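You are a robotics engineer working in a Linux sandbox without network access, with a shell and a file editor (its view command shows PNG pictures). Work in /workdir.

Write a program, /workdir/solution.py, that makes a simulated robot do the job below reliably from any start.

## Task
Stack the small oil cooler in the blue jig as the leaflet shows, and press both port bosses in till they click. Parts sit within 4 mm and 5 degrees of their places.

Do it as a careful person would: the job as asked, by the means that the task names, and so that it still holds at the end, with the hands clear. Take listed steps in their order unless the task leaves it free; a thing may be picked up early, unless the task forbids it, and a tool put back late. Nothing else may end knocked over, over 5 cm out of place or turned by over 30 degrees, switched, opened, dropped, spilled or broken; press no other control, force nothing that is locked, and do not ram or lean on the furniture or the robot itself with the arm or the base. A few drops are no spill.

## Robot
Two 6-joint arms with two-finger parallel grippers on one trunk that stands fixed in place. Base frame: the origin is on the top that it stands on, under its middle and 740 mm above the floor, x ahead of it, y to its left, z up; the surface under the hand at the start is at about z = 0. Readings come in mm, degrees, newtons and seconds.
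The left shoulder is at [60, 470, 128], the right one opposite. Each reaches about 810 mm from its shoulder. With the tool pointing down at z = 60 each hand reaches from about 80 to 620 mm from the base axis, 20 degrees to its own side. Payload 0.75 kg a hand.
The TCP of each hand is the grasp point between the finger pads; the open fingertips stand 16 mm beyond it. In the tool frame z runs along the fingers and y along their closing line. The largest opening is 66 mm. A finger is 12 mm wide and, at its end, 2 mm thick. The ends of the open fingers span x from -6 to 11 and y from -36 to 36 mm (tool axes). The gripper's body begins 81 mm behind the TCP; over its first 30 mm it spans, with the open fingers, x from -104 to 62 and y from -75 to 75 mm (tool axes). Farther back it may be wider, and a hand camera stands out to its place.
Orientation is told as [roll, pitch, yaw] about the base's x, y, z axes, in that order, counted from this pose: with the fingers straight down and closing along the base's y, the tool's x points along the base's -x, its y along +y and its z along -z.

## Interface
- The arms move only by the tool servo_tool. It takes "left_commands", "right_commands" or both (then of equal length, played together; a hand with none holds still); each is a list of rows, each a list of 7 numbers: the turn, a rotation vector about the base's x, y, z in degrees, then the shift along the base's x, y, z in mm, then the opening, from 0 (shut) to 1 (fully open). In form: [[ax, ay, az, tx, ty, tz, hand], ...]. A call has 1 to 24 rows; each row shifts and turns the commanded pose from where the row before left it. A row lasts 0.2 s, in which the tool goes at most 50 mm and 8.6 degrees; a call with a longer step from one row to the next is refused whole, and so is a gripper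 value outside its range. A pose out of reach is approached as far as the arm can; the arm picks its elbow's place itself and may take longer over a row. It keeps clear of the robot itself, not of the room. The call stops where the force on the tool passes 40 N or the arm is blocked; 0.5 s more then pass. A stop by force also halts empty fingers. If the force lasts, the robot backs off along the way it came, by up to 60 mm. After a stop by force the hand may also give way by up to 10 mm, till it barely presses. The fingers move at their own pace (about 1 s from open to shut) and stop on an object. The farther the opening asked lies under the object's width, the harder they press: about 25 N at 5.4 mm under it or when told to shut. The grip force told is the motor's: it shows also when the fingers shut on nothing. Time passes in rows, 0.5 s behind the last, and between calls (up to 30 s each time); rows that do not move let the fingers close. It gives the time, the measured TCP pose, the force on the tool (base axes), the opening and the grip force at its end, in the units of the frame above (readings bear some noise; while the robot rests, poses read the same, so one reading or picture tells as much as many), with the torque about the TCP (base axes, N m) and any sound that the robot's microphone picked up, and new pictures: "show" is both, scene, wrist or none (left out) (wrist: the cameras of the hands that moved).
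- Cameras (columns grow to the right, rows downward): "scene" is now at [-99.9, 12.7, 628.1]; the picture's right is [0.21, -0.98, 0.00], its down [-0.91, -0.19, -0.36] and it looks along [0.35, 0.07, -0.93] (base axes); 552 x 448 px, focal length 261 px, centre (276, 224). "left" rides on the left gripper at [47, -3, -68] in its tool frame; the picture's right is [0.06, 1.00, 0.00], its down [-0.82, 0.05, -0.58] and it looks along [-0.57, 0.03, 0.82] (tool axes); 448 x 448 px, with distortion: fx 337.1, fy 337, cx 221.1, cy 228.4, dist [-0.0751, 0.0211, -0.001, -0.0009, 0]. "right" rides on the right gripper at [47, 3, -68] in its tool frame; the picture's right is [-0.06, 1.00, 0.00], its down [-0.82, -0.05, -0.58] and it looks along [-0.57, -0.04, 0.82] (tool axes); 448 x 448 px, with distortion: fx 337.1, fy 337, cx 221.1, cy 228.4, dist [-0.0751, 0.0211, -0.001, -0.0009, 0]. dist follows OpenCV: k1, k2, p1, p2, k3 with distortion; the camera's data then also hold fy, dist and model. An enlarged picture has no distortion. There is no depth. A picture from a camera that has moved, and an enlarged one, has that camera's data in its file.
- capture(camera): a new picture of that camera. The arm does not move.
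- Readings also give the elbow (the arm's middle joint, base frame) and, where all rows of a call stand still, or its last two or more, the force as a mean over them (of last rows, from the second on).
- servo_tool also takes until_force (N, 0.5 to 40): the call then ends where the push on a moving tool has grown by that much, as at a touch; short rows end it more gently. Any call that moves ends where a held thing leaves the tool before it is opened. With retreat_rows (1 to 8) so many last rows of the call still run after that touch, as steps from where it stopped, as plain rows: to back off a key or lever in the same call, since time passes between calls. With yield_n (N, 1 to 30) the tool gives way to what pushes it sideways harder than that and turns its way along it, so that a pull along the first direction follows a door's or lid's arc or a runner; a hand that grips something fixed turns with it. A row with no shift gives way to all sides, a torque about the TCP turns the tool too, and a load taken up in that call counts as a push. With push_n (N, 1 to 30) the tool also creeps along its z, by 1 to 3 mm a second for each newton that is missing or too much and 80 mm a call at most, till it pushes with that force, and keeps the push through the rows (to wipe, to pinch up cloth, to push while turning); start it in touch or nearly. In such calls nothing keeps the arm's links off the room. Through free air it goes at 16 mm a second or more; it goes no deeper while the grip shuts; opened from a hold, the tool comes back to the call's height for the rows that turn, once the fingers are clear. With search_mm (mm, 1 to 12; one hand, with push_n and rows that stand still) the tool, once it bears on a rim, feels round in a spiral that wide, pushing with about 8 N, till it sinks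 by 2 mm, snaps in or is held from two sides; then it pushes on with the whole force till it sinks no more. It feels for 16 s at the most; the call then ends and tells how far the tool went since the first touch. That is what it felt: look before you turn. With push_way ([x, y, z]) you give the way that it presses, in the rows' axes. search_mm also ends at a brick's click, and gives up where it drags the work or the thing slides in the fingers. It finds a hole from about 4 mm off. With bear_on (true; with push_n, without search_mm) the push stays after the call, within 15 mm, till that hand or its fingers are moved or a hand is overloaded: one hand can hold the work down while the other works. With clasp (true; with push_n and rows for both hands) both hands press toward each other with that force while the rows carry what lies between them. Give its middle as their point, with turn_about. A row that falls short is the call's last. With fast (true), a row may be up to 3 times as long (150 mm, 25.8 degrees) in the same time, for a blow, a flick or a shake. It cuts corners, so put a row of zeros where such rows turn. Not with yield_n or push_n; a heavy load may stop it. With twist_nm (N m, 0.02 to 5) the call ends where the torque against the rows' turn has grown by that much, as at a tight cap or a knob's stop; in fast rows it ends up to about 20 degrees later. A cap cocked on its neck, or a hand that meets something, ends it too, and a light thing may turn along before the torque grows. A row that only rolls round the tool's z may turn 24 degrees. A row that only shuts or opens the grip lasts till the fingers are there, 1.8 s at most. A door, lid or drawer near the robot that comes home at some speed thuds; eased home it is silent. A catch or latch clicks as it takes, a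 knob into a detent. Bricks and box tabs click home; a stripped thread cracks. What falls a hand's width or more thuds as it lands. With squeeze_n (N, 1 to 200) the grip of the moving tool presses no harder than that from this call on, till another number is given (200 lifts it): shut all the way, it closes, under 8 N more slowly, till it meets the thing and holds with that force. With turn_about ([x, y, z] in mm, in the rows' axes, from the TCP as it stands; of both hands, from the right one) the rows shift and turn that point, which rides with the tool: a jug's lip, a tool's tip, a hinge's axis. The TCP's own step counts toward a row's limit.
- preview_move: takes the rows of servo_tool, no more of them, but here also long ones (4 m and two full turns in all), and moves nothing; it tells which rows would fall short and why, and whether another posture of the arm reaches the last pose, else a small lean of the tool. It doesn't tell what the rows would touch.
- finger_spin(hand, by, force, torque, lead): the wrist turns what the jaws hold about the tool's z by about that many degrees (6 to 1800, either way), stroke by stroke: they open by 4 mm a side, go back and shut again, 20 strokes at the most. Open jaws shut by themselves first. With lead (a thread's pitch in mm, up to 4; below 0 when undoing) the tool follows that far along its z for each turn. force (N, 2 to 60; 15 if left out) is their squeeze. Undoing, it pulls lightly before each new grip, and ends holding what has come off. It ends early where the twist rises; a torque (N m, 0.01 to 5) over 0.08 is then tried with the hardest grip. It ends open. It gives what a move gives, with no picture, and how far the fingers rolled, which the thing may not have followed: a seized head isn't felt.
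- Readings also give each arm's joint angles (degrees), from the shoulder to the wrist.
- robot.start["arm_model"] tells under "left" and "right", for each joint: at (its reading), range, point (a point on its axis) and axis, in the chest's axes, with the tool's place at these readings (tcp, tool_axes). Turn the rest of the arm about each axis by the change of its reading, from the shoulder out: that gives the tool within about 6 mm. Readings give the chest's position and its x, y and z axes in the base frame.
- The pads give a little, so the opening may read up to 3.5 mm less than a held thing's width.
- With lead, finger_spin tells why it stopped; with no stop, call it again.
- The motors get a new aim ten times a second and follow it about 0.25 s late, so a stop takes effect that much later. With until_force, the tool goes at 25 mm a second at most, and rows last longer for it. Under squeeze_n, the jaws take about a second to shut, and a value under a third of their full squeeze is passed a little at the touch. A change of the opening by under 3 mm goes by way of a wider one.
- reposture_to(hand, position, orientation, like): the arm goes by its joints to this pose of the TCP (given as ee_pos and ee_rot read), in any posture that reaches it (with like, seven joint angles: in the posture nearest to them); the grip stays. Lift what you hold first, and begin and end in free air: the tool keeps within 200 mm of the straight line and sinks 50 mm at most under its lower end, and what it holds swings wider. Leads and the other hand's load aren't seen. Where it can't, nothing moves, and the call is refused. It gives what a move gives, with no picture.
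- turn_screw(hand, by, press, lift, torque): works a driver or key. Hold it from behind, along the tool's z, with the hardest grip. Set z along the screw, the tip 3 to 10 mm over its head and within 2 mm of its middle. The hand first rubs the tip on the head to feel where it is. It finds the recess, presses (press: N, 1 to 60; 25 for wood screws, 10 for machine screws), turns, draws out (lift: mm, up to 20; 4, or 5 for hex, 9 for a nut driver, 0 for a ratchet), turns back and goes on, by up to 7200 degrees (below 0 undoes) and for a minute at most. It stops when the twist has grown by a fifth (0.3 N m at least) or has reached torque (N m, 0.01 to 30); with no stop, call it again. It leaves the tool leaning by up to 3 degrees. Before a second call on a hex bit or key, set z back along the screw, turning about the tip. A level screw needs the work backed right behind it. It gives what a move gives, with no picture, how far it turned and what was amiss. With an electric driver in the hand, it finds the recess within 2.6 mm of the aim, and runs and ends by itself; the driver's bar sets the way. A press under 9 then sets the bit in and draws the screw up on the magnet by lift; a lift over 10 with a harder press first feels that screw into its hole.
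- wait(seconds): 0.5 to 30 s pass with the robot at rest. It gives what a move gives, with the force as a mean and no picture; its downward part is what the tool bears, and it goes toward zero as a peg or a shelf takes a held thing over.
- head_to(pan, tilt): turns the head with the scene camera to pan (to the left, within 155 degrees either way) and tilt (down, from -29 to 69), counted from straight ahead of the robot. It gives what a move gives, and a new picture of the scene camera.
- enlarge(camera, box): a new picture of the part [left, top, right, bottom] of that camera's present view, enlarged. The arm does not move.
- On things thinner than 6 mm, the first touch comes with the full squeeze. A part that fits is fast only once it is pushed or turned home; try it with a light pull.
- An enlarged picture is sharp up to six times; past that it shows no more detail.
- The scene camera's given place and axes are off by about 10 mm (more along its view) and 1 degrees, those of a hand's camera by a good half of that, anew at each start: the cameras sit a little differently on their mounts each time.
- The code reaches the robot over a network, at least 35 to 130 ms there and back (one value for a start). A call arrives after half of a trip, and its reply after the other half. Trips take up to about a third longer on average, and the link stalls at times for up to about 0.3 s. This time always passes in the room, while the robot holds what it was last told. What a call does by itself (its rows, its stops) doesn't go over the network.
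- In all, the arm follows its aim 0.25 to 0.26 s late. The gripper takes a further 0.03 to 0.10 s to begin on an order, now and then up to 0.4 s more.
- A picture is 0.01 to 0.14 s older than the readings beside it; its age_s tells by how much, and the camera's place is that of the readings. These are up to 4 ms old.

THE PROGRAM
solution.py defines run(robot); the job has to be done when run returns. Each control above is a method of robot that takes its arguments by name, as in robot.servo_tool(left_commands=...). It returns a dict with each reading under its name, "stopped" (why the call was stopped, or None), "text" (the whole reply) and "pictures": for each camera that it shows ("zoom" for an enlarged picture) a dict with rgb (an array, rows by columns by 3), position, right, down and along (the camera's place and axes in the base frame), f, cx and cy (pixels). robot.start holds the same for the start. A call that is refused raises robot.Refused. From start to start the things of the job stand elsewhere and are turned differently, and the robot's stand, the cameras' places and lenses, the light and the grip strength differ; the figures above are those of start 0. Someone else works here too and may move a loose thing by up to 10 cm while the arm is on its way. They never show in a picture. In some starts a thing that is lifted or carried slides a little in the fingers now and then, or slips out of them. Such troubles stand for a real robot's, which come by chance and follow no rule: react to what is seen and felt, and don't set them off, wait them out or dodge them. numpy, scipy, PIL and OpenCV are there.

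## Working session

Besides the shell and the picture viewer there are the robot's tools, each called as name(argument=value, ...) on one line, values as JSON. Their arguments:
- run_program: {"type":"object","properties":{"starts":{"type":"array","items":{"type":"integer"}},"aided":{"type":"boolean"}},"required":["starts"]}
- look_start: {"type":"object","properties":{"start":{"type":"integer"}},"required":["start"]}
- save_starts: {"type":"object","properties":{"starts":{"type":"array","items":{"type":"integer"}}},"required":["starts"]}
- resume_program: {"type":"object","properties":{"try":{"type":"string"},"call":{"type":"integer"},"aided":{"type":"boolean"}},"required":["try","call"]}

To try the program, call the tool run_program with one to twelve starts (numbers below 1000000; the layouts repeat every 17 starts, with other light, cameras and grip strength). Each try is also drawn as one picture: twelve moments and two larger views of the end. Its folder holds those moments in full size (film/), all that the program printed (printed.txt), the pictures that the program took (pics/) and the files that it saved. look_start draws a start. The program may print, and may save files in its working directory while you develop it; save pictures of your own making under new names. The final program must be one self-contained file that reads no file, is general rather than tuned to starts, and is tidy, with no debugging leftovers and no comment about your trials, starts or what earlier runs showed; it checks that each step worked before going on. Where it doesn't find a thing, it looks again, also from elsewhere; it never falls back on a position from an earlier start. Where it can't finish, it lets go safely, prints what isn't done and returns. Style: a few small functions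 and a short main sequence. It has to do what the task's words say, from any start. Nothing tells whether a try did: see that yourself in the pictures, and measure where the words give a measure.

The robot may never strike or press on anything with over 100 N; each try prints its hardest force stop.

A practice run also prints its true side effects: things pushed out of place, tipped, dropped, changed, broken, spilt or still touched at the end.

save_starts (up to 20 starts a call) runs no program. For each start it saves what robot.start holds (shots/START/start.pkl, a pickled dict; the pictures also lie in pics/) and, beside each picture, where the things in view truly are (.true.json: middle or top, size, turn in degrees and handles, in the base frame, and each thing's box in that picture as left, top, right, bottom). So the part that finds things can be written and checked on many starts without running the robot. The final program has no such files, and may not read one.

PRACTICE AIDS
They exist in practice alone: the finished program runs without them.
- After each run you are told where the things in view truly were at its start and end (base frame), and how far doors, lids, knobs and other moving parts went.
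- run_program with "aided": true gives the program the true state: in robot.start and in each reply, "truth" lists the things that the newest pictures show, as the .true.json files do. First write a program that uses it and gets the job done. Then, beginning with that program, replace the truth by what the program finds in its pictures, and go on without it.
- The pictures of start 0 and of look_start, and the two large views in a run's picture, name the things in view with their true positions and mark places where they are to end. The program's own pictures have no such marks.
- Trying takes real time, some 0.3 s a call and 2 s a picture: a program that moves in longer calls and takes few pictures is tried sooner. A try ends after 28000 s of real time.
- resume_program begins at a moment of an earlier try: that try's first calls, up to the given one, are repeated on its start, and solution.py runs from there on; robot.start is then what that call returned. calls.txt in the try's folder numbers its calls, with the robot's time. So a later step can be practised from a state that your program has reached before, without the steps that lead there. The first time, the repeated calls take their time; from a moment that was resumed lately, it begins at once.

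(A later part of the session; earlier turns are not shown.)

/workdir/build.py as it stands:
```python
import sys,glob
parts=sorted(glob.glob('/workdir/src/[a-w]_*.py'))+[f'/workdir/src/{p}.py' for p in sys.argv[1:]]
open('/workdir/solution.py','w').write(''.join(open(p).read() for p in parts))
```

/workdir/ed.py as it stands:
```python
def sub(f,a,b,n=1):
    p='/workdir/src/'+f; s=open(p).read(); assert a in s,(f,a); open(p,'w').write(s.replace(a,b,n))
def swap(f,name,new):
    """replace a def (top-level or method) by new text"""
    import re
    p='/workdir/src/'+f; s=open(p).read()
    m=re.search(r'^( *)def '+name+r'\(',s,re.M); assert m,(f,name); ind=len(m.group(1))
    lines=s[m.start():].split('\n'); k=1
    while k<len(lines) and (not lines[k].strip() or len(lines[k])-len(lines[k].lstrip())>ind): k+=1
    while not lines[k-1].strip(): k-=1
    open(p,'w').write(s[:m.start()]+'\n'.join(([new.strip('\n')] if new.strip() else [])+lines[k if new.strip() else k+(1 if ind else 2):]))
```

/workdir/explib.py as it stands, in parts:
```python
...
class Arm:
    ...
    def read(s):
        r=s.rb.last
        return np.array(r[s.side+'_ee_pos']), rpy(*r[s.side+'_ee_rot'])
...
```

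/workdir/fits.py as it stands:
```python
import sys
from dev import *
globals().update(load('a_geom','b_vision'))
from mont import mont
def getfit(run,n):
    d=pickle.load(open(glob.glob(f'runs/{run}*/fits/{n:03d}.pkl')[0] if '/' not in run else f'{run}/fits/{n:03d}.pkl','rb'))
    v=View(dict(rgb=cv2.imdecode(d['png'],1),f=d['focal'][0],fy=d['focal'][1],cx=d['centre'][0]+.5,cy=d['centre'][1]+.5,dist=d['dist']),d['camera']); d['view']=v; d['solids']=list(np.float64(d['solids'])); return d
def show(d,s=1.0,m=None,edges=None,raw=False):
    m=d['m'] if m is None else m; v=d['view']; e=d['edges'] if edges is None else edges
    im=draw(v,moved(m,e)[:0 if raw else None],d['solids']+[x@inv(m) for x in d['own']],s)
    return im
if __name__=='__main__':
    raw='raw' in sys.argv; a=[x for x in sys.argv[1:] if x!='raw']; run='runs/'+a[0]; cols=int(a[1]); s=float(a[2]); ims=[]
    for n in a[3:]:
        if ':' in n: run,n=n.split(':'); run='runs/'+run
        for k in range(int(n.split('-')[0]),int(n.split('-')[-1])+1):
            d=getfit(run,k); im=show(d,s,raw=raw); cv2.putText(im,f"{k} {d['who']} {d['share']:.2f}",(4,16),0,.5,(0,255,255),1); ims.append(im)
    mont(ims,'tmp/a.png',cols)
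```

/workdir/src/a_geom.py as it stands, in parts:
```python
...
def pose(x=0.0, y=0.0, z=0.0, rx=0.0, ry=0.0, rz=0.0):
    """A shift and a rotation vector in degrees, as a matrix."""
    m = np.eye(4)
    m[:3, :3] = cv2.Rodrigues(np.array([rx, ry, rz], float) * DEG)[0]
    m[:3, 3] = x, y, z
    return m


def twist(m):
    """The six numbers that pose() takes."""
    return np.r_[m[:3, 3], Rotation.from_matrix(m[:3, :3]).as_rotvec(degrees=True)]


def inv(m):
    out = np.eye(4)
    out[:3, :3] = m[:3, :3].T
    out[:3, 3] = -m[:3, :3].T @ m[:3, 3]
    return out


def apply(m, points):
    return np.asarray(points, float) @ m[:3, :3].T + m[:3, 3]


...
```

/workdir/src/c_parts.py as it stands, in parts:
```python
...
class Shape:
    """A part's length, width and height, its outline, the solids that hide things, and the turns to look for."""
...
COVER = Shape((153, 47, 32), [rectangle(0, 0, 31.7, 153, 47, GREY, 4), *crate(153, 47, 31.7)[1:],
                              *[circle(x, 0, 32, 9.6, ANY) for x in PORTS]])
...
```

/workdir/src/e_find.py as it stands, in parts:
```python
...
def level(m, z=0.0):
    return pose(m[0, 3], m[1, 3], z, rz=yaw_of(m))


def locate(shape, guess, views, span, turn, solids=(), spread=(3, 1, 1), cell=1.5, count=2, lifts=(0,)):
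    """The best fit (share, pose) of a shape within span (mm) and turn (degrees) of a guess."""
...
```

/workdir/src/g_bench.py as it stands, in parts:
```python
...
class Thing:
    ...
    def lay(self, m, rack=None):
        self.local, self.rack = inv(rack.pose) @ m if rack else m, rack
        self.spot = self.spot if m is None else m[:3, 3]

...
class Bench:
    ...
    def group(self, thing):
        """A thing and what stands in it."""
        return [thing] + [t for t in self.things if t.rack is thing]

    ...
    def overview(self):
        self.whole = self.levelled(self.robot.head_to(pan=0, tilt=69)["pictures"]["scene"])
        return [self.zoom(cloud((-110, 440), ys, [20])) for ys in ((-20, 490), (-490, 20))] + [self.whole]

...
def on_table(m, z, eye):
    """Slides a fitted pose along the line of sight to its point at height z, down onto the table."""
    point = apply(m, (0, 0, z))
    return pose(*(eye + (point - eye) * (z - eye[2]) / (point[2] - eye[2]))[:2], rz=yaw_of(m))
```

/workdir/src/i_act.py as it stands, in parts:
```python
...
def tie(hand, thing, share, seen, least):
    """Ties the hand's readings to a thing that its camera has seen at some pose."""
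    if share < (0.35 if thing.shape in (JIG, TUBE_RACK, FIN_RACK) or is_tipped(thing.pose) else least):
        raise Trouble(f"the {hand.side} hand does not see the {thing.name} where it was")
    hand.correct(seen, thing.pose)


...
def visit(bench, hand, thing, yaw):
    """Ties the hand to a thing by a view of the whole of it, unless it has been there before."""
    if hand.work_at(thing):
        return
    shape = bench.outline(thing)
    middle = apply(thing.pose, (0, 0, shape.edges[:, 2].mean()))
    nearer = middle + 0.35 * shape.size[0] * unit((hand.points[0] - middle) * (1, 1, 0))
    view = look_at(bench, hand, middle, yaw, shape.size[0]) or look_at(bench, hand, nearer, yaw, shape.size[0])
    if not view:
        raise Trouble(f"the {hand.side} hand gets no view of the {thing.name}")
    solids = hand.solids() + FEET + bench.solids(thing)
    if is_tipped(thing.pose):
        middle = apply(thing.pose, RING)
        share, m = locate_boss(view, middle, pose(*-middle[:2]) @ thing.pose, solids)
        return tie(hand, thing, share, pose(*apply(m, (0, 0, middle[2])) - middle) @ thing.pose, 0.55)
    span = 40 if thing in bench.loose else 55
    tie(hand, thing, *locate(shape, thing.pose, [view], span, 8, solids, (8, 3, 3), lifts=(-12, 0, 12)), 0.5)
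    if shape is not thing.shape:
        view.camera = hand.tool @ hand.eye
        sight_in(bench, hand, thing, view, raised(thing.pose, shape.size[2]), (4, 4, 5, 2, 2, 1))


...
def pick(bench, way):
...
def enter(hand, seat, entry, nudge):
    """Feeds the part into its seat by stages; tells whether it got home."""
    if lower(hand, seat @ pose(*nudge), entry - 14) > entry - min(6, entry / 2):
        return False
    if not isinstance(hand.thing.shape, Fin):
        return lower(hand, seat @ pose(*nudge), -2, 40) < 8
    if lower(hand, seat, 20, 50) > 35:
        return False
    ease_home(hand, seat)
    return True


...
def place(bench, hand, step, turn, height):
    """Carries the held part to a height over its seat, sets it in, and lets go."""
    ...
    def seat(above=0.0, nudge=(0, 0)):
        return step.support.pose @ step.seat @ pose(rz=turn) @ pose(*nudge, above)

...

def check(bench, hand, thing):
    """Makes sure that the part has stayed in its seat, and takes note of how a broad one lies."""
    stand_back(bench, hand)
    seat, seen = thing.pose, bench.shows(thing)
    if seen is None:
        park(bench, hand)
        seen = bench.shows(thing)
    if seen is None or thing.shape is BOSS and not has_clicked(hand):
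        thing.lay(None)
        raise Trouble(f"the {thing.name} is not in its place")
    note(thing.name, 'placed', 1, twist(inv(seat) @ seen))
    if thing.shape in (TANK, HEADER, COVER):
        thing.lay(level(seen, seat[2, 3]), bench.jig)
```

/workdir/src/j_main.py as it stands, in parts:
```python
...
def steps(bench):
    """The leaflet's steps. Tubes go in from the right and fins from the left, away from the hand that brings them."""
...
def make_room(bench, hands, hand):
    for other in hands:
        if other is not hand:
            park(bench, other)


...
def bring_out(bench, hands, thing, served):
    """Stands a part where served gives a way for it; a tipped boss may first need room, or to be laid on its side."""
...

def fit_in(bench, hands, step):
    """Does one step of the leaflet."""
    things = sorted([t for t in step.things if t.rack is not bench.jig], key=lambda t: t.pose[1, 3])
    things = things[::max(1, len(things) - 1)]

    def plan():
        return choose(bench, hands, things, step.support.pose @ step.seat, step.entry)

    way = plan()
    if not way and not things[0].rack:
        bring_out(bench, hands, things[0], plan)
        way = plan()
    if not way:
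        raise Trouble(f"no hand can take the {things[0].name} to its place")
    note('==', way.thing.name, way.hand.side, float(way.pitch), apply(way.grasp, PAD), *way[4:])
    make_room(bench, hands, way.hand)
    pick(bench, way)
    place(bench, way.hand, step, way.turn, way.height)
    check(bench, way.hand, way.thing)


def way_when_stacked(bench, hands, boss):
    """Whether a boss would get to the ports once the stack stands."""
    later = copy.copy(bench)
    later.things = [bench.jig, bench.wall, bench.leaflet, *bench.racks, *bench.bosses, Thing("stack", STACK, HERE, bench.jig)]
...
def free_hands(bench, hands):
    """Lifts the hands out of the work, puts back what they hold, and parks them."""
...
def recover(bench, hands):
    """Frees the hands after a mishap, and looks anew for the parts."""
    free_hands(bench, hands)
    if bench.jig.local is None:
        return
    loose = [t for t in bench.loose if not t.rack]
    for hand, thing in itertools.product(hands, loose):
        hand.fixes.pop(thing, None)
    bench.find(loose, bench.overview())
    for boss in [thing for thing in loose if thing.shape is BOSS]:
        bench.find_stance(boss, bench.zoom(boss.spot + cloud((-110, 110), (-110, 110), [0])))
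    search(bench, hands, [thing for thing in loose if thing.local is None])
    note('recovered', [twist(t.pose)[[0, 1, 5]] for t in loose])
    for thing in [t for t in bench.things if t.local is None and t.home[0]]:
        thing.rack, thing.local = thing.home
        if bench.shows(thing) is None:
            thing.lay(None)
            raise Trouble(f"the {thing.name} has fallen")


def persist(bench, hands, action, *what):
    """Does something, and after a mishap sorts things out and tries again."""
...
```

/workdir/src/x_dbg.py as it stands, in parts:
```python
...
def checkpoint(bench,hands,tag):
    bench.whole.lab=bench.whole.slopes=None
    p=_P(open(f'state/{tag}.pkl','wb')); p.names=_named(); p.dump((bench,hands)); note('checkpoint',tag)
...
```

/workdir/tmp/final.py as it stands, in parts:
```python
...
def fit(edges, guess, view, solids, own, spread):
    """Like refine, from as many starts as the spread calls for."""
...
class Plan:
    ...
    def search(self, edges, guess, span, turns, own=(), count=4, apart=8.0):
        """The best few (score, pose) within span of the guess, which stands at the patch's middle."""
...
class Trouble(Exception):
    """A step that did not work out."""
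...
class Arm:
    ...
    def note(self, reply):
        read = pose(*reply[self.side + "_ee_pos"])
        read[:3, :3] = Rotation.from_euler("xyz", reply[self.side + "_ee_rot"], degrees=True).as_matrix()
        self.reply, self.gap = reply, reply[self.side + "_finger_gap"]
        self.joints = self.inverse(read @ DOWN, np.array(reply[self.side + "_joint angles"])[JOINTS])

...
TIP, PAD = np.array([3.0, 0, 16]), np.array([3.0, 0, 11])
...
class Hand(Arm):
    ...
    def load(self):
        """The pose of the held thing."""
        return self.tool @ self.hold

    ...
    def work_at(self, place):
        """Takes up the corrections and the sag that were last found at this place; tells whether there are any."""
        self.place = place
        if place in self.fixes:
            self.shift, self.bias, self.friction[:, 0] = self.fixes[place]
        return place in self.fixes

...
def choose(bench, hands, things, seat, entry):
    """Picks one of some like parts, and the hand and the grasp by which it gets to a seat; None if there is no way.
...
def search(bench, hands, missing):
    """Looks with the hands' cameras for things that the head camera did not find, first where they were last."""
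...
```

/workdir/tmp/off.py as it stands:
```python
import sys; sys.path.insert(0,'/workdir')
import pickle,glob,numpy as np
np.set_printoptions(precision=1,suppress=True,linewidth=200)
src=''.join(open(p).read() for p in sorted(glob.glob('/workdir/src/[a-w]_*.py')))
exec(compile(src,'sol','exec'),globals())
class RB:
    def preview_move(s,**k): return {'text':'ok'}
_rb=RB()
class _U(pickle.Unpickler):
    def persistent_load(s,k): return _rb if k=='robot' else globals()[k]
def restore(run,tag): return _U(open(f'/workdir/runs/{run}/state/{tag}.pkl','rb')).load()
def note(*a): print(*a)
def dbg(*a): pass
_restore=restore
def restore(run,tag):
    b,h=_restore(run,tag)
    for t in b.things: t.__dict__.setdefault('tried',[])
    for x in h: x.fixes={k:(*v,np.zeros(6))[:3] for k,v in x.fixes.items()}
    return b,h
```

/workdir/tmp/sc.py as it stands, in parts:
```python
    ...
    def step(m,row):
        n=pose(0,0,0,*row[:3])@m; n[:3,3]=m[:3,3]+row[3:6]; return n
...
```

View /workdir/tmp/a.png

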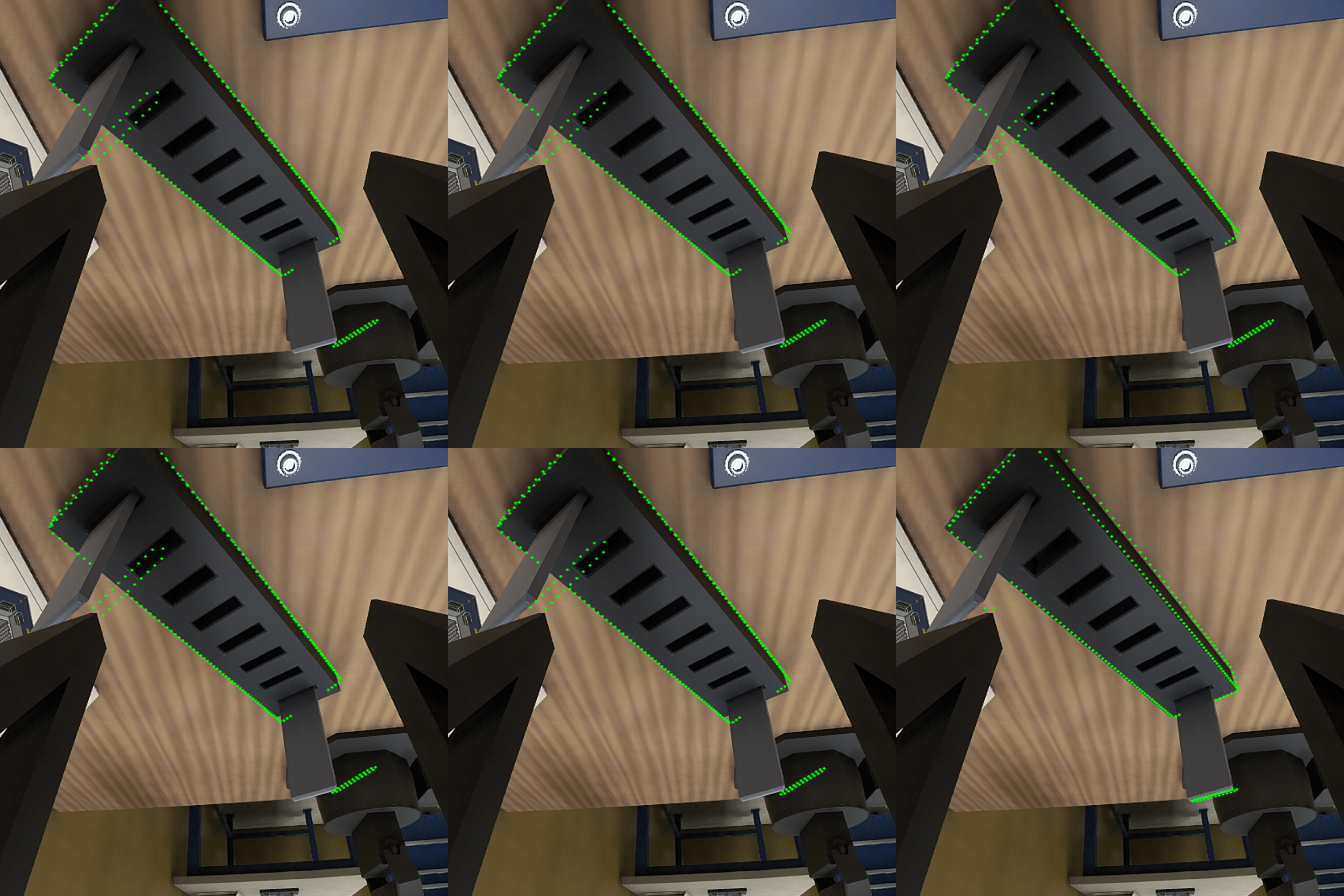

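```bash
cd /workdir && nproc && cat > tmp/v3.py <<'E'
import sys,re,os; sys.path.insert(0,'/workdir')
os.environ['OMP_NUM_THREADS']='1'
exec(open('/workdir/tmp/off.py').read())
import fits as F
cv2.setNumThreads(1)
jobs=[]
for log in sorted(glob.glob('runs/04[0234]_start*/log.txt')+glob.glob('runs/03[7-9]_start*/log.txt')):
    L=[l for l in open(log) if ' fit' in l]
    for a,b in zip(L,L[1:]):
        if ' visit ' in a and ' fit_group ' in b and a.split()[0]==b.split()[0]:
            jobs.append((log.split('/')[1],int(re.search(r'fit(\d+)',a).group(1))))
def job(j):
    run,n=j
    try: d=F.getfit('runs/'+run,n); g=F.getfit('runs/'+run,n+1)
    except Exception as e: return None
    v=d['view']; v.__class__=View
    sh=Shape((1,1,1),[np.float64(d['edges'])],d['own'],[0,180])
    out=[d['share'],g['share']]; about=g['guess']; P=d['guess']
    ref=d['m']@inv(P)@g['m']
    cam=v.camera.copy(); tw=[]
    for tilt in (0.3,):
        v.camera=cam
        s,m=locate(sh,P,[v],55,8,d['solids'],(8,tilt,tilt),lifts=(-12,0,12))
        v.camera=P@inv(m)@cam
        sol=[x@m@inv(P) for x in d['solids'][:2]]+g['solids'][2:]
        m2,s2,_=fit(np.float64(g['edges']),about,v,sol,g['own'],g['extra'])
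        out+=[s,s2]; tw=twist(inv(ref)@m@inv(P)@m2)
    return run,n,out,twist(inv(P)@d['m']),tw
from multiprocessing import Pool
R=[r for r in Pool(os.cpu_count()).map(job,jobs) if r]
pickle.dump(R,open('tmp/v3.pkl','wb'))
np.set_printoptions(precision=2,suppress=True,linewidth=200)
O=np.array([r[2] for r in R]); print(len(R)); print(np.percentile(O,[0,1,5,50],axis=0))
for r in R:
    if abs(r[4][:3]).max()>2 or abs(r[4][3:]).max()>1.5 or r[2][3]<r[2][1]-.04 or r[2][1]<.5: print(r[0],r[1],np.array(r[2]),r[3].round(1),r[4].round(1))
E
sed -n 1,30p src/c_parts.py; time python3 tmp/v3.py
```

```text
2


# ---------------------------------------------------------------- the parts (origin: middle of the underside, x along the row)

class Shape:
    """A part's length, width and height, its outline, the solids that hide things, and the turns to look for."""

    symmetry = 180      # the least turn about z after which it fits as before

    def __init__(self, size, edges, solids=None, turns=range(0, 180, 3)):
        self.size, self.edges, self.turns = np.array(size, float), np.vstack(edges), turns
        self.solids = solids or [block(HERE, size[0] - 0.4, size[1] - 0.4, 0.2, size[2] - 0.2)]
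        self.twins = [self]
        self.corners = cloud((-0.5, -0.25, 0, 0.25, 0.5), (-0.5, 0, 0.5), (0, 0.5, 1)) * size

    def outline(self, eye):
        """The edges to look for from a point nearby, in the part's own axes."""
        return self.edges

    def sharpen(self, m, view):
        """Betters a fitted pose by what the outline does not tell."""
        return m

    def shows(self, m, view, share):
        """Whether the part is there, given the share of its outline that was found."""
        return share > 0.38


class Fin(Shape):
    """A sheet in sixteen folds; it begins and ends on the side of x that sense names."""
110
[[0.63 0.38 0.62 0.59]
 [0.67 0.59 0.63 0.62]
 [0.7  0.63 0.7  0.63]
 [0.8  0.73 0.8  0.73]]
039_start48 41 [0.77 0.68 0.77 0.67] [-1.8 -1.5  2.6 -0.4 -0.1  0. ] [0.2 0.  1.  0.  2.4 0. ]
044_start98 90 [0.67 0.38 0.62 0.67] [ -1.2  -2.6   1.8 -15.5  -0.4  -0.1] [ -2.5 -31.3  -7.3  15.4  -1.5   0.3]
real	0m49.606s
user	1m32.865s
sys	0m4.089s
```

```bash
cd /workdir && cat > tmp/pc.py <<'E'
import glob,re,sys,numpy as np
np.set_printoptions(precision=1,suppress=True,linewidth=200)
num=lambda s:[float(x) for x in re.findall(r'-?\d+\.?\d*(?:e-?\d+)?',s)]
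R=[]
for log in sorted(sum((glob.glob(f'runs/{r}_start*/log.txt') for r in sys.argv[1:]),[])):
    L=[l for l in open(log) if 'scan' not in l]
    ks=[i for i,l in enumerate(L) if 'upper tank placed' in l]
    for k in ks:
        j=max(i for i in range(k) if '== upper tank' in L[i])
        h=[num(l.split('err')[1].split('fix')[0])[2] for l in L[j:k] if 'lowered -8' in l]
        tw=np.array(num(L[k].split('placed 1')[1])); sh=[l for l in L[j:k] if ' shows ' in l][-1].split()[3]
        hs=[l for l in L[:j] if 'header plate placed' in l]
        R.append((h[-1],log.split('/')[1],h,tw,sh,L[j].split()[4],L[j].split()[-2]))
for r in sorted(R,key=lambda r:r[0]): print(r[1].ljust(13),r[5].ljust(5),r[6].ljust(4),r[3],r[4],'twist',round(r[3][5]+.45*r[3][4],2),r[2])
E
python3 tmp/pc.py 037 038 039 040 042 044; sed -n 60,160p src/c_parts.py
```

```text
042_start82   right 0    [ 0.5  0.5 -0.  -0.   0.3  0.1] 0.88 twist 0.24 [-1.7]
039_start47   right 0    [-0.1  1.  -0.   0.1  0.1 -0.1] 0.82 twist -0.06 [-1.6]
040_start65   right 0    [ 0.3  0.  -0.   0.   0.2  0.1] 0.89 twist 0.19 [-1.2]
042_start85   right 0    [-0.3  0.7 -0.   0.1 -0.1 -0.1] 0.81 twist -0.15 [-1.1]
039_start48   right 0    [-0.1  0.2 -0.1  0.2  0.1 -0.1] 0.88 twist -0.06 [-1.0]
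039_start55   right 0    [-0.5  0.7  0.  -0.   0.2  0. ] 0.85 twist 0.09 [-0.9]
044_start104  right 0    [ 1.2  0.1  0.  -0.   0.1 -0.1] 0.85 twist -0.06 [-0.9]
044_start99   right 0    [-0.3  0.2 -0.   0.1  0.2  0. ] 0.89 twist 0.09 [-0.9]
044_start102  right 0    [ 0.5  0.3  0.  -0.  -0.  -0. ] 0.77 twist -0.0 [3.5, -0.7]
039_start51   right 0    [ 0.1  0.5 -0.   0.1 -0.  -0.3] 0.86 twist -0.3 [-0.6]
042_start84   right 0    [-0.6 -0.2  0.1  0.  -0.   0. ] 0.8 twist 0.0 [-0.6]
042_start87   right 0    [ 0.4  0.3 -0.   0.1  0.3  0.2] 0.84 twist 0.34 [-0.6]
042_start91   right 0    [-0.3 -0.   0.   0.1  0.3  0.1] 0.82 twist 0.24 [-0.6]
040_start59   right 0    [ 0.5  0.   0.1  0.1  0.1 -0. ] 0.87 twist 0.05 [-0.5]
044_start101  right 0    [-0.3  0.5  0.   0.  -0.  -0. ] 0.78 twist -0.0 [-0.5]
039_start50   right 0    [ 0.5  0.7  0.  -0.  -0.  -0.1] 0.78 twist -0.1 [-0.3]
040_start74   right 0    [-0.1  0.4  0.  -0.   0.1 -0. ] 0.8 twist 0.05 [-0.3]
040_start58   right 0    [-1.1 -0.5  0.   0.1 -0.2 -0. ] 0.9 twist -0.09 [-0.1]
040_start64   right 0    [-1.2  0.1  0.   0.1  0.2  0.1] 0.83 twist 0.19 [-0.1]
042_start92   right 0    [-0.6 -0.6  0.   0.1 -0.2 -0.1] 0.86 twist -0.19 [-0.1]
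039_start54   right 0    [-0.1 -0.2  0.1  0.1  0.   0.1] 0.9 twist 0.1 [-0.0]
040_start60   right 0    [-0.1  0.   0.1  0.   0.1  0. ] 0.88 twist 0.05 [0.2]
042_start88   right 0    [-0.6 -0.3  0.1  0.1  0.2  0.2] 0.9 twist 0.29 [0.2]
044_start105  right 0    [-0.4 -0.4  0.1  0.3  0.2  0.2] 0.9 twist 0.29 [0.2]
040_start61   right 0    [-0.2  0.1  0.1  0.2  0.   0.1] 0.85 twist 0.1 [0.3]
042_start83   right 0    [-0.7  0.5  0.1 -0.  -0.1 -0. ] 0.89 twist -0.05 [0.3]
042_start89   right 0    [ 1.2 -0.4  0.1  0.1  0.2 -0.1] 0.84 twist -0.01 [0.3]
044_start97   right 0    [-0.3  0.2  0.1  0.   0.  -0. ] 0.9 twist 0.0 [0.3]
040_start66   right 0    [-0.1 -0.2  0.1  0.  -0.1 -0. ] 0.91 twist -0.05 [0.4]
042_start86   right 0    [ 0.4 -0.4  0.1  0.2  0.1  0.2] 0.89 twist 0.25 [0.4]
044_start96   right 0    [-0.5  0.1  0.1 -0.1  0.1  0. ] 0.87 twist 0.05 [0.4]
039_start53   right 0    [ 0.2  0.3 -0.   0.1  0.2  0. ] 0.83 twist 0.09 [0.5]
044_start103  right 0    [-1.  -0.5  0.1  0.  -0.1 -0.2] 0.91 twist -0.25 [0.5]
039_start46   right 0    [ 0.8 -0.1  0.1  0.1  0.   0. ] 0.9 twist 0.0 [0.6]
040_start62   right 0    [ 0.4  0.2  0.1 -0.   0.   0.1] 0.86 twist 0.1 [0.6]
039_start56   right 0    [ 0.7 -0.4  0.1  0.1 -0.1 -0.1] 0.9 twist -0.15 [0.7]
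040_start63   right 0    [-0.2  0.5  0.1 -0.  -0.  -0. ] 0.91 twist -0.0 [0.7]
044_start100  right 180  [-0.7  0.5  0.1 -0.1  0.1 -0.1] 0.9 twist -0.06 [0.7]
042_start90   right 0    [ 0.   0.3  0.1 -0.  -0.  -0.1] 0.89 twist -0.1 [0.8]
039_start49   right 0    [-0.4  0.2  0.1 -0.  -0.1 -0.2] 0.89 twist -0.25 [1.0]
039_start52   right 0    [-0.1 -0.1  0.   0.2  0.   0.2] 0.88 twist 0.2 [1.0]
040_start67   right 0    [-1.1 -1.9  0.2 -0.   1.   1.1] 0.76 twist 1.55 [1.9]
040_start68   right 0    [ 0.8 -1.4  0.2  0.  -0.5 -0.5] 0.86 twist -0.72 [2.0]
044_start95   right 0    [-1.8 -1.5  0.2 -0.1  0.4  0.8] 0.86 twist 0.98 [5.0, 2.6]
044_start94   right 0    [-1.2 -1.5  0.3  0.1 -0.6 -0.5] 0.87 twist -0.77 [3.0]
        light = cv2.remap(view.lab[..., 0], pixels.reshape(3, -1, 2), None, cv2.INTER_LINEAR)
        return share > 0.82 or np.median(abs(light[:, 2:] - light[:, :-2])) > 5


class Strip(Shape):
    """A tall, thin part with rounded long edges and bevelled ends."""

    def __init__(self, size, edges, radius, bevel):
        length, width, height = size
        super().__init__(size, edges, [block(HERE, length - 0.5, width - 2 * radius - 0.5, 2.5, height - 2.5),
                                       block(HERE, length - 2 * radius - 0.5, width - 0.5, 2.5, height - 2.5)])
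        self.radius, self.bevel = radius, bevel

    def outline(self, eye):
        height, middles = self.size[2], np.r_[self.size[:2] / 2 - self.radius, 0]
        rim = np.vstack([rectangle(0, 0, 0, *self.size[:2], ANY, 2, self.radius), circle(0, 0, 0, self.radius, ANY, 16)[1::2]])
        rim[-8:, :3] += np.sign(rim[-8:, 6:9]) * middles
        facing = np.sum(rim[:, 6:9] * (eye - rim[:, :3]), 1)
        bottom, top, shoulder = rim.copy(), rim.copy(), np.array([0, 0, 2.3 * self.bevel])
        bottom[:, :3] += np.where(facing[:, None] < 0.43 * eye[2], shoulder, -self.bevel * rim[:, 6:9])
        top[:, :3] += (0, 0, height) - np.where(facing[:, None] > 0.43 * (height - eye[2]), shoulder, self.bevel * rim[:, 6:9])
        sides = [line(middle + self.radius * out + (0, 0, 3), middle + self.radius * out + (0, 0, height - 3), out)
                 for middle in cloud((-1, 1), (-1, 1), [0]) * middles
                 for out in unit(np.cross(eye - middle, [(0, 0, 1), (0, 0, -1)])) if (out * middle >= 0).all()]
        return np.vstack([self.edges, bottom[facing > 0], top, *sides])


class Boss(Shape):
    """A thick ring on a short spigot."""

    symmetry = 20

    def __init__(self):
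        super().__init__((26.4, 26.4, 24), [circle(0, 0, 24, 12.8, GREY), circle(0, 0, 24, 6.2, DARK, 16)],
                         [block(pose(rz=turn), 23.5, 9.7, SPIGOT + 0.5, 23.4) for turn in range(0, 180, 45)]
                         + [block(pose(rz=turn), 14.8, 8.5, 0.5, SPIGOT + 1) for turn in range(0, 180, 60)], [0])

    def outline(self, eye):
        shoulder, sides = circle(0, 0, SPIGOT + 0.4, 13.2), unit(np.cross(eye, [(0, 0, 1), (0, 0, -1)]))
        below = eye[2] < 0
        edges = [circle(0, 0, 24, 12.8, n=32), circle(0, 0, 0 if below else 24, 6.2),
                 shoulder[(shoulder[:, 6:9] @ eye > 13) | below]]
        edges += [line(13.2 * out + (0, 0, SPIGOT), 13.2 * out + (0, 0, 24), out) for out in sides]
        if eye[2] < 0.6 * np.hypot(*eye[:2]):
            spigot = circle(0, 0, 0.3, 8.9)
            edges += [line(9.2 * out, 9.2 * out + (0, 0, SPIGOT), out, step=1.5) for out in sides]
            edges += [spigot[(spigot[:, 6:9] @ eye > 0) | below]]
        return np.vstack(edges)


HERE = np.eye(4)
TUBE_SLOTS, PLATE_SLOTS = (-47.5, -28.5, -9.5, 9.5, 28.5, 47.5), (-64.5, 64.5)
FIN_GAPS, PORTS = (-57, -38, -19, 0, 19, 38, 57), (-48, 48)
RACK_TUBES, RACK_PLATES, RACK_FINS = (-75, -45, -15, 15, 45, 75), (-105, 105), (-90, -60, -30, 0, 30, 60, 90)
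JIG_FLOOR, RACK_FLOOR, SLOT_DEPTH, HEADER_FLOOR, SPIGOT = 10.0, 6.0, 22.0, 8.0, 6.0
STOPS = [(s * 86.8, 0, 12.5, 40) for s in (-1, 1)] + [(s * 62.5, t * 33.6, 25, 12.5) for s in (-1, 1) for t in (-1, 1)]


def slots(z, tube, width):
    return ([rectangle(x, 0, z, tube, width, DARK, 4) for x in TUBE_SLOTS]
            + [rectangle(x, 0, z, tube - 4, width, DARK, 4) for x in PLATE_SLOTS])


def crate(length, width, height, cue=ANY):
    return [rectangle(0, 0, height, length, width, cue, 4), rectangle(0, 0, 0, length, width, cue, 6),
            uprights(length, width, 0, height, cue, 6)]


JIG = Shape((240, 120, 24),
            [rectangle(0, 0, 9.5, 239.3, 119.3, GREY, 6), rectangle(0, 0, 1, 239.3, 119.3, DARK, 8),
             rectangle(0, -49, 10.1, 70.5, 12.3, YELLOW)]
            + [rectangle(x, y, z, a, b, DARK, 6) for x, y, a, b in STOPS for z in (10.1, 22.6)],
            [block(HERE, 238.6, 118.6, 1.3, 9)] + [block(pose(x, y), a - 0.3, b - 0.3, 10.2, 22.5) for x, y, a, b in STOPS],
            range(0, 360, 3))
TANK = Shape((160, 54, 30), [rectangle(0, 0, 30, 160, 54, GREY, 4), rectangle(0, 0, 0, 160, 54, ANY, 6),
                             *slots(30, 11.7, 39.5)])
HEADER = Shape((160, 54, 14), [rectangle(0, 0, 14, 160, 54, GREY, 4), rectangle(0, 0, 0, 160, 54, ANY, 6),
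                               rectangle(0, 0, 8, 154, 48, LIGHT, 6), *slots(8, 9.4, 37.4)],
               [block(HERE, 159.6, 53.6, 0.2, 7.8)] + [block(pose(0, s * 25.7), 159, 2, 0, 13.7) for s in (-1, 1)]
               + [block(pose(s * 78.7), 2, 53, 0, 13.7) for s in (-1, 1)])
COVER = Shape((153, 47, 32), [rectangle(0, 0, 31.7, 153, 47, GREY, 4), *crate(153, 47, 31.7)[1:],
                              *[circle(x, 0, 32, 9.6, ANY) for x in PORTS]])
SEATED_COVER = Shape(COVER.size, [line((-74, s * 23.5, 31.7), (74, s * 23.5, 31.7), step=4) for s in (-1, 1)]
                     + [circle(x, 0, 32, 9.6, DARK, 48) for x in PORTS])
BOSS = Boss()
# How a boss can rest, with its ring's middle over the origin: upright, on two rims, on its side, or upside down.
RING = np.array([0, 0, 15.0])
STANCES = UPRIGHT, ON_RIMS, ON_SIDE, UPSIDE_DOWN = [pose(z=z, ry=tilt) @ pose(*-RING)
                                                    for z, tilt in ((15, 0), (16.5, 47), (13.2, 90), (9, 180))]
TUBE = Strip((8, 36, 116), [rectangle(0, y, 116, 4, 6, DARK, 2.5, 0.8) for y in (-11, -3.65, 3.65, 11)], 3, 1)
PLATE = Strip((4, 36, 116), [rectangle(0, 0, 115.3, 4, 36, ANY, 3, 1)], 0.5, 1)
FIN, TURNED_FIN = Fin(1), Fin(-1)
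FIN.twins = TURNED_FIN.twins = [FIN, TURNED_FIN]
TUBE_RACK = Shape((250, 70, 26.5), crate(250, 70, 26.5, DARK))
FIN_RACK = Shape((219.5, 69.5, 27), crate(219.5, 69.5, 27, DARK))
STACK = Shape((160, 54, 160), crate(160, 54, 160))
WALL = Shape((2000, 100, 900), [line((-130, 50, 0), (230, 50, 0), (0, -1, 0), BROWN, 6)])      # its foot on the table
LEAN = pose(rx=-30)
LEAFLET = Shape((426, 160, 261), [moved(pose(y=-80) @ LEAN @ pose(z=151, rx=90), rectangle(0, 0, 0, 426, 302, LIGHT, 6))],
                [block(pose(y=-80) @ LEAN @ pose(y=20.5), 425, 40, 1, 301)], range(-130, -50, 2))
```

```bash
cd /workdir && cat src/h_plan.py
```

```text
# ---------------------------------------------------------------- choosing grasps and routes

# Where the pads may take each part, (along its length, height); the first is the best.
GRIPS = {TANK: [(0, 17), (-22, 17), (22, 17)], HEADER: [(0, 9), (-22, 9), (22, 9)], COVER: [(0, 18), (-18, 18), (18, 18)],
         BOSS: [(0, 17)], TUBE: [(0, 76), (0, 91), (0, 106)], PLATE: [(0, 76), (0, 91), (0, 106)], FIN: [(0, 73)],
         TURNED_FIN: [(0, 73)]}
PITCHES, LEANS = (0, 10, 20, 30, 40, -10, -20), (0, -5, 5)
TIPPED_PITCHES = -115, -90, -70, -55, -40, -35, -20, 20, 35, 45, 50, 55, 70, 90, 115
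MARGINS = (14, 0), (7, 60), (2, 120)       # room to the edge of the arm's reach, and what it costs to have no more
UPPER_ARM = 300.0

# A part, the hand and the grasp for it, the hand's pitch and its lean as it grips, the part's turn in its seat,
# and a height from which it can come down there.
Way = namedtuple("Way", "thing hand grasp pitch lean turn height")
# One way to hold a part at a place: the part's turn, the hand's lean, and the postures above the place and at it.
Station = namedtuple("Station", "cost turn lean high low")


def clearance(points, obstacles):
    planes = np.array(obstacles)
    return (planes[..., :3] @ points.T + planes[..., 3:]).max(1).min()


def leeway(hand, joints):
    """Degrees to the nearest joint limit; a stretched elbow, a straight wrist and the wall count as limits."""
    heading, lean = np.sign(hand.axes[0, 2]) * joints[0], joints[1]
    top = apply(pose(*hand.points[1], rz=heading) @ pose(ry=lean), [(0, 0, UPPER_ARM)])
    return min((joints - hand.limits[0]).min(), (hand.limits[1] - joints).min(), joints[2] - 32, joints[4] - 15,
               (clearance(top, hand.wall.solids()) - 22) / 4)


def posture(hand, tool):
    """The joint angles for a pose, or None where it is not well in reach."""
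    try:
        joints = hand.joints_for(tool)
    except Trouble:
        return None
    return joints if leeway(hand, joints) > 6 else None


def sweep(stops, step):
    """Postures at even steps from the first of some through the others."""
    return [q for a, b in zip(stops, stops[1:])
            for q in np.linspace(a, b, int(abs((b - a) / (1, 1, 1.3, 1.8, 1.8, 1.8)).max() / step) + 2)[1:]]


def robot_allows(hand, aims):
    """Asks the robot whether it would go through these read poses without meeting itself."""
    rows = [hand.row(offset(a, b)) for a, b in zip([hand.aim] + aims, aims)]
    return "would fall short" not in hand.robot.preview_move(**{hand.side + "_commands": rows})["text"]


def back_off(hand):
    """Steps up and away from the edge of what the robot allows."""
    for shift in sorted(cloud(range(-30, 31, 15), range(-30, 31, 15), [25]), key=np.linalg.norm):
        aim = pose(*shift) @ hand.aim
        if robot_allows(hand, [aim] + [pose(*around) @ aim for around in cloud(*[(-11, 11)] * 3)]):
            hand.play([aim])
            return


def above(hand, joints):
    """A posture higher up, and farther from the shoulder if it has to be; as a list of one or none."""
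    tool = hand.tool_at(joints)
    outward = unit((tool[:3, 3] - hand.points[0]) * (1, 1, 0))
    found = [posture(hand, pose(*shift * outward[:2], 80) @ tool) for shift in (0, 40, 80, -40)]
    return [q for q in found if q is not None][:1]


def folded(joints):
    """The posture, on the same heading, in which the arm swings over the work and past the trunk."""
    return np.array([joints[0], -11, 93, 0, 96, joints[5]])


def routes(bench, hand, start, goal):
    """Ways from one posture to another, those first that keep arm, hand and load clear of everything."""
    middles = [], [folded(start)], [folded(goal)], [folded((start + goal) / 2)], [folded(start), folded(goal)]
    vias = [sum(parts, []) for parts in itertools.product(([], above(hand, start)), middles, ([], above(hand, goal)))]
    points, obstacles = hand.outside(), ROBOT + bench.solids()

    def cost(stops):
        track = sweep(stops, 3)
        room = np.array([min(clearance(apply(hand.tool_at(q), points), obstacles), 3 * leeway(hand, q)) for q in track])
        return 0.15 * len(track) + 2 * (14 - room.min()).clip(0) + 0.1 * (30 - room).clip(0).sum()

    return sorted([[start, *via, goal] for via in vias], key=cost)


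def travel(bench, hand, tool):
    """Takes the hand through free air to a pose."""
    hand.parked = False
    for stops in routes(bench, hand, hand.joints, hand.joints_for(tool)):
        track = sweep(stops, 4.0)
        if robot_allows(hand, [hand.forward(q)[0] for q in track[::-1][::len(track) // 20 + 1][::-1]]):
            return hand.follow([hand.joints + 0.4 * (track[0] - hand.joints)] + track)
    raise Trouble(f"the {hand.side} arm has no way there")


def opening_for(shape):
    return min(FULL_GAP, shape.size[1] + 18)


def lift_for(thing):
    """How far a part is lifted before it is carried off."""
    return 139.0 if thing.rack else 65.0


def blindness(hand, shape, place, grasp, edges, solids):
    """From 0 to 1, how little of some edges the hand's camera sees past a part that it holds at a place."""
    own = [s @ inv(place @ grasp) for s in finger_solids(shape.size[1])] + [s @ inv(place) for s in shape.solids]
    return max(0, 1 - len(hand.lens_at(place @ grasp).sight(edges, own + solids)[0]) / 100)


def stations(hand, shape, place, grasp, rise, obstacles, leans=(0,), slant=False):
    """The stations for a part in a grasp at a place, the best first."""
    found, fingers = [], finger_points(opening_for(shape))
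    for turn, lean in itertools.product(range(0, 360, shape.symmetry), leans):
        tool = place @ pose(rz=turn) @ grasp @ leaning(lean)
        body = min(clearance(apply(tool, BODY), obstacles), clearance(apply(tool, BODY), ROBOT) + 7,
                   apply(tool, BODY)[:, 2].min() - 8)
        tips = clearance(apply(tool, fingers), ROBOT + obstacles)
        low = posture(hand, tool) if body > 7 and tips > 2 and apply(tool, fingers)[:, 2].min() > 0 else None
        high = posture(hand, backed(tool, rise, slant)) if low is not None else None
        if high is not None:
            tight = max(0, 20 - min(leeway(hand, low), leeway(hand, high))) + max(0, low[2] - 145)
            cost = max(0, 25 - body) + 2 * max(0, 12 - tips) + tight + abs(low[5]) / 30 + 3 * abs(lean)
            found.append(Station(cost, turn, lean, high, low))
    return sorted(found)


def leaning(angle):
    """A sideways lean of the tool about its pads; a part that is gripped so straightens up between them."""
    return pose(*PAD, rx=angle) @ pose(*-PAD)


def reachable(hand, high, low, margin):
    """Whether the robot would take the hand to a station, with some margin to all sides."""
    shifts = margin * np.array([(1, 0), (0, 1), (-1, 0), (0, -1)])
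    around = [posture(hand, pose(*shift, -margin / 3) @ hand.tool_at(low)) for shift in shifts]
    if any(q is None for q in around):
        return False
    aims = [hand.forward(q)[0] for q in sweep([hand.joints, folded(hand.joints), folded(high), high], 30)[-16:]]
    return robot_allows(hand, aims + [pose(*shift) @ aims[-1] for shift in shifts] + [hand.forward(q)[0] for q in around])


def choose(bench, hands, things, seat, entry):
    """Picks one of some like parts, and the hand and the grasp by which it gets to a seat; None if there is no way.

    A seat with no entry is a spot on the table, for which awkward grasps will do as well.
    """
    shape, near = things[0].shape, [t for t in bench.group(bench.jig) if t not in things]
    height = max([t.pose[2, 3] + t.shape.size[2] for t in near] + [seat[2, 3]]) + 18
    grips, pitches, leans = GRIPS[shape], PITCHES, LEANS
    if not entry:
        grips = grips + [(x, grips[0][1]) for x in (-42, 42, -62, 62) if shape is not BOSS]
        height, pitches, leans = seat[2, 3] + lift_for(things[0]), pitches + (50, -30), leans + (-12, 12)
        pitches = TIPPED_PITCHES if is_tipped(things[0].pose) else pitches
    elif shape is BOSS:
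        pitches = [pitch for pitch in pitches if pitch > -20]       # held so, it would tip as it is pressed
    flip = pose(*RING, ry=180) @ pose(*-RING) if things[0].pose[2, 2] < -0.9 else HERE
    marks, solids, ways = moved(bench.jig.pose, bench.outline(bench.jig).edges), bench.solids(*things), []
    for hand, pitch, (rank, (x, z)) in itertools.product(hands, pitches, enumerate(grips)):
        grasp = flip @ pose(x, 0, z, ry=-pitch) @ DOWN @ pose(*-PAD)
        hand.work_at(bench.jig)
        ends = stations(hand, shape, seat, grasp, height - seat[2, 3], solids)
        if entry:
            ends = sorted(end._replace(cost=end.cost + 45 * blindness(
                hand, shape, seat @ pose(z=entry + 4, rz=end.turn), grasp, marks, solids)) for end in ends)
        for thing in things if ends else []:
            hand.work_at(thing.rack or thing)
            starts = stations(hand, shape, thing.pose, grasp, lift_for(thing), bench.solids(thing), leans, not thing.rack)
            failures = sum((way.hand is hand) * (0.5 + (way.pitch == pitch)) for way in thing.tried)
            cost = abs(pitch - 4) * 0.6 + 4 * rank + 5 * hand.parked + 5 * failures ** 2
            ways += [(cost + a.cost + b.cost + risk, margin, a, b, Way(thing, hand, grasp, pitch, a.lean, b.turn, height))
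                     for a in starts[:8] for b in ends[:4] for margin, risk in MARGINS]
    verdicts = {}
    for _, margin, start, end, way in sorted(ways, key=lambda way: way[0]):
        for station in end, start:
            if (id(station), margin) not in verdicts:
                verdicts[id(station), margin] = reachable(way.hand, station.high, station.low, margin)
            if not verdicts[id(station), margin]:
                break
        else:
            way.thing.local = way.thing.local @ pose(rz=start.turn)
            return way
    return None
```

```bash
cd /workdir && cat > tmp/e.py <<'E'
from ed import *
sub('i_act.py','''    span = 40 if thing in bench.loose else 55
    tie(hand, thing, *locate(shape, thing.pose, [view], span, 8, solids, (8, 3, 3), lifts=(-12, 0, 12)), 0.5)
''','''    span, tilt = 40 if thing in bench.loose else 55, 0.3 if thing in bench.racks else 3     # a rack's base tells little of a tilt
    tie(hand, thing, *locate(shape, thing.pose, [view], span, 8, solids, (8, tilt, tilt), lifts=(-12, 0, 12)), 0.5)
''')
sub('i_act.py','''    span, tilt = 40 if thing in bench.loose else 55, 0.3 if thing in bench.racks else 3     # a rack's base tells little of a tilt
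''','''    span = 40 if thing in bench.loose else 55
    tilt = 0.3 if thing in bench.racks else 3       # a rack's narrow base tells little of a tilt; what stands in it does
''')
sub('i_act.py','> entry - min(6, entry / 2):','> max(entry - 6, 1.4):')
sub('i_act.py','''def check(bench, hand, thing):''','''def rides_on_rim(bench, seat, seen):
    """Whether an end of the upper tank shows to one side of the header's tray, as it does when it is up on the rim."""
    eye, ends = apply(inv(seat), bench.whole.camera[:3, 3]), (-COVER.size[0] / 2, COVER.size[0] / 2)
    return any(abs(on_table(inv(seat) @ seen @ pose(x), COVER.size[2], eye)[1, 3]) > 1.7 for x in ends)


def check(bench, hand, thing):''')
sub('i_act.py','''        thing.lay(level(seen, seat[2, 3]), bench.jig)
''','''        thing.lay(level(seen, seat[2, 3]), bench.jig)
    if thing.shape is COVER and rides_on_rim(bench, seat, seen):
        raise Trouble(f"the {thing.name} rides on the header plate's rim")
''')
sub('h_plan.py','return 139.0 if thing.rack else 65.0','return 139.0 if isinstance(thing.shape, (Strip, Fin)) else 65.0')
sub('j_main.py','''    things = sorted([t for t in step.things if t.rack is not bench.jig], key''','''    things = sorted([t for t in step.things if t.rack is not bench.jig] or step.things, key''')
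sub('j_main.py','''    for hand, thing in itertools.product(hands, loose):
        hand.fixes.pop(thing, None)
''','''    for hand, thing in itertools.product(hands, loose + bench.racks):
        hand.work_at(bench.jig)
        hand.fixes.pop(thing, None)
''')
E
cp -r src src_old10; PYTHONPATH=. python3 tmp/e.py; cat > tmp/pc2.py <<'E'
import sys,re,os; sys.path.insert(0,'/workdir')
exec(open('/workdir/tmp/off.py').read())
R=[]
for log in sorted(sum((glob.glob(f'runs/{r}_start*/log.txt') for r in sys.argv[1:]),[])):
    L=[l for l in open(log) if 'scan' not in l]
    for k in [i for i,l in enumerate(L) if 'upper tank placed' in l]:
        n=int(re.search(r'fit(\d+)',L[k-1]).group(1)); f=log.replace('log.txt',f'fits/{n:03d}.pkl')
        if not os.path.exists(f): continue
        d=pickle.load(open(f,'rb')); seat,seen=d['guess'],d['m']; eye=apply(inv(seat),d['camera'][:3,3])
        R.append((max(abs(on_table(inv(seat) @ seen @ pose(x), 32, eye)[1, 3]) for x in (-76.5,76.5)),log.split('/')[1]))
print([(round(a,2),b[4:]) for a,b in sorted(R)])
E
python3 tmp/pc2.py 034 035 036 037 038 039 040 042 044; cat res.sh src/x_res.py; grep -n checkpoint runs/044_start95/log.txt | tail -5; df -h . | tail -1
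```

```text
[(np.float64(0.05), 'start59'), (np.float64(0.08), 'start104'), (np.float64(0.14), 'start48'), (np.float64(0.14), 'start96'), (np.float64(0.15), 'start41'), (np.float64(0.15), 'start60'), (np.float64(0.16), 'start61'), (np.float64(0.17), 'start20'), (np.float64(0.18), 'start6'), (np.float64(0.2), 'start97'), (np.float64(0.25), 'start9'), (np.float64(0.25), 'start46'), (np.float64(0.28), 'start37'), (np.float64(0.3), 'start90'), (np.float64(0.3), 'start64'), (np.float64(0.31), 'start84'), (np.float64(0.32), 'start43'), (np.float64(0.33), 'start53'), (np.float64(0.33), 'start39'), (np.float64(0.33), 'start66'), (np.float64(0.35), 'start62'), (np.float64(0.36), 'start40'), (np.float64(0.37), 'start17'), (np.float64(0.4), 'start99'), (np.float64(0.4), 'start65'), (np.float64(0.4), 'start102'), (np.float64(0.41), 'start45'), (np.float64(0.42), 'start35'), (np.float64(0.44), 'start91'), (np.float64(0.44), 'start49'), (np.float64(0.45), 'start89'), (np.float64(0.48), 'start63'), (np.float64(0.48), 'start74'), (np.float64(0.5), 'start54'), (np.float64(0.52), 'start52'), (np.float64(0.54), 'start101'), (np.float64(0.57), 'start83'), (np.float64(0.58), 'start20'), (np.float64(0.59), 'start44'), (np.float64(0.66), 'start6'), (np.float64(0.67), 'start87'), (np.float64(0.67), 'start56'), (np.float64(0.72), 'start36'), (np.float64(0.73), 'start100'), (np.float64(0.76), 'start17'), (np.float64(0.78), 'start86'), (np.float64(0.8), 'start9'), (np.float64(0.8), 'start55'), (np.float64(0.82), 'start58'), (np.float64(0.82), 'start82'), (np.float64(0.82), 'start51'), (np.float64(0.83), 'start88'), (np.float64(0.85), 'start103'), (np.float64(0.85), 'start85'), (np.float64(0.87), 'start50'), (np.float64(0.95), 'start92'), (np.float64(0.99), 'start105'), (np.float64(1.05), 'start47'),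 (np.float64(2.59), 'start68'), (np.float64(2.73), 'start94'), (np.float64(2.91), 'start95'), (np.float64(3.69), 'start42'), (np.float64(4.28), 'start67')]
#!/bin/bash
# res.sh run first last
cd /workdir; python3 build.py x_res x_dbg; echo "RUN,FIRST,LAST='$1',$2,$3" >> solution.py; grep "checkpoint $2\$" runs/$1/log.txt

def run(robot):
    bench, hands = restore(RUN, FIRST)
    for i, step in enumerate(steps(bench)):
        if i < FIRST: continue
        if i == LAST: break
        checkpoint(bench, hands, i)
        persist(bench, hands, fit_in, step)
343:556 checkpoint 15
365:592 checkpoint 16
392:635 checkpoint 17
440:682 checkpoint 18
460:725 checkpoint 19
/dev/vda        252G   36G   46G  44% /
```

```bash
cd /workdir && cat > tmp/e.py <<'E'
from ed import *
swap('j_main.py','fit_in','''
def fit_in(bench, hands, step):
    """Does one step of the leaflet. A part that an earlier try has left in the seat is checked; the upper tank is set anew."""
    seat = step.support.pose @ step.seat
    there = [t for t in step.things if t.rack is bench.jig and np.linalg.norm((t.pose - seat)[:3, 3]) < 8]
    if there and there[0].shape is not COVER:
        return check(bench, there[0].tried[-1].hand, there[0])
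    things = there or sorted([t for t in step.things if t.rack is not bench.jig], key=lambda t: t.pose[1, 3])

    def plan():
        return choose(bench, hands, things[::max(1, len(things) - 1)], seat, step.entry)

    way = plan()
    if not way and not things[0].rack:
        bring_out(bench, hands, things[0], plan)
        way = plan()
    if not way:
        raise Trouble(f"no hand can take the {things[0].name} to its place")
    note('==', way.thing.name, way.hand.side, float(way.pitch), apply(way.grasp, PAD), *way[4:])
    make_room(bench, hands, way.hand)
    pick(bench, way)
    place(bench, way.hand, step, way.turn, way.height)
    check(bench, way.hand, way.thing)
''')
E
PYTHONPATH=. python3 tmp/e.py; cat > src/x_re2.py <<'E'

def run(robot):
    bench, hands = restore('044_start95', 18)
    bench.cover.shape = COVER
    recover(bench, hands)
    for i, step in enumerate(steps(bench)):
        if i < 17: continue
        checkpoint(bench, hands, i)
        persist(bench, hands, fit_in, step)
    free_hands(bench, hands); bench.overview()
E
python3 build.py x_re2 x_dbg
```

```text
(no output)
```

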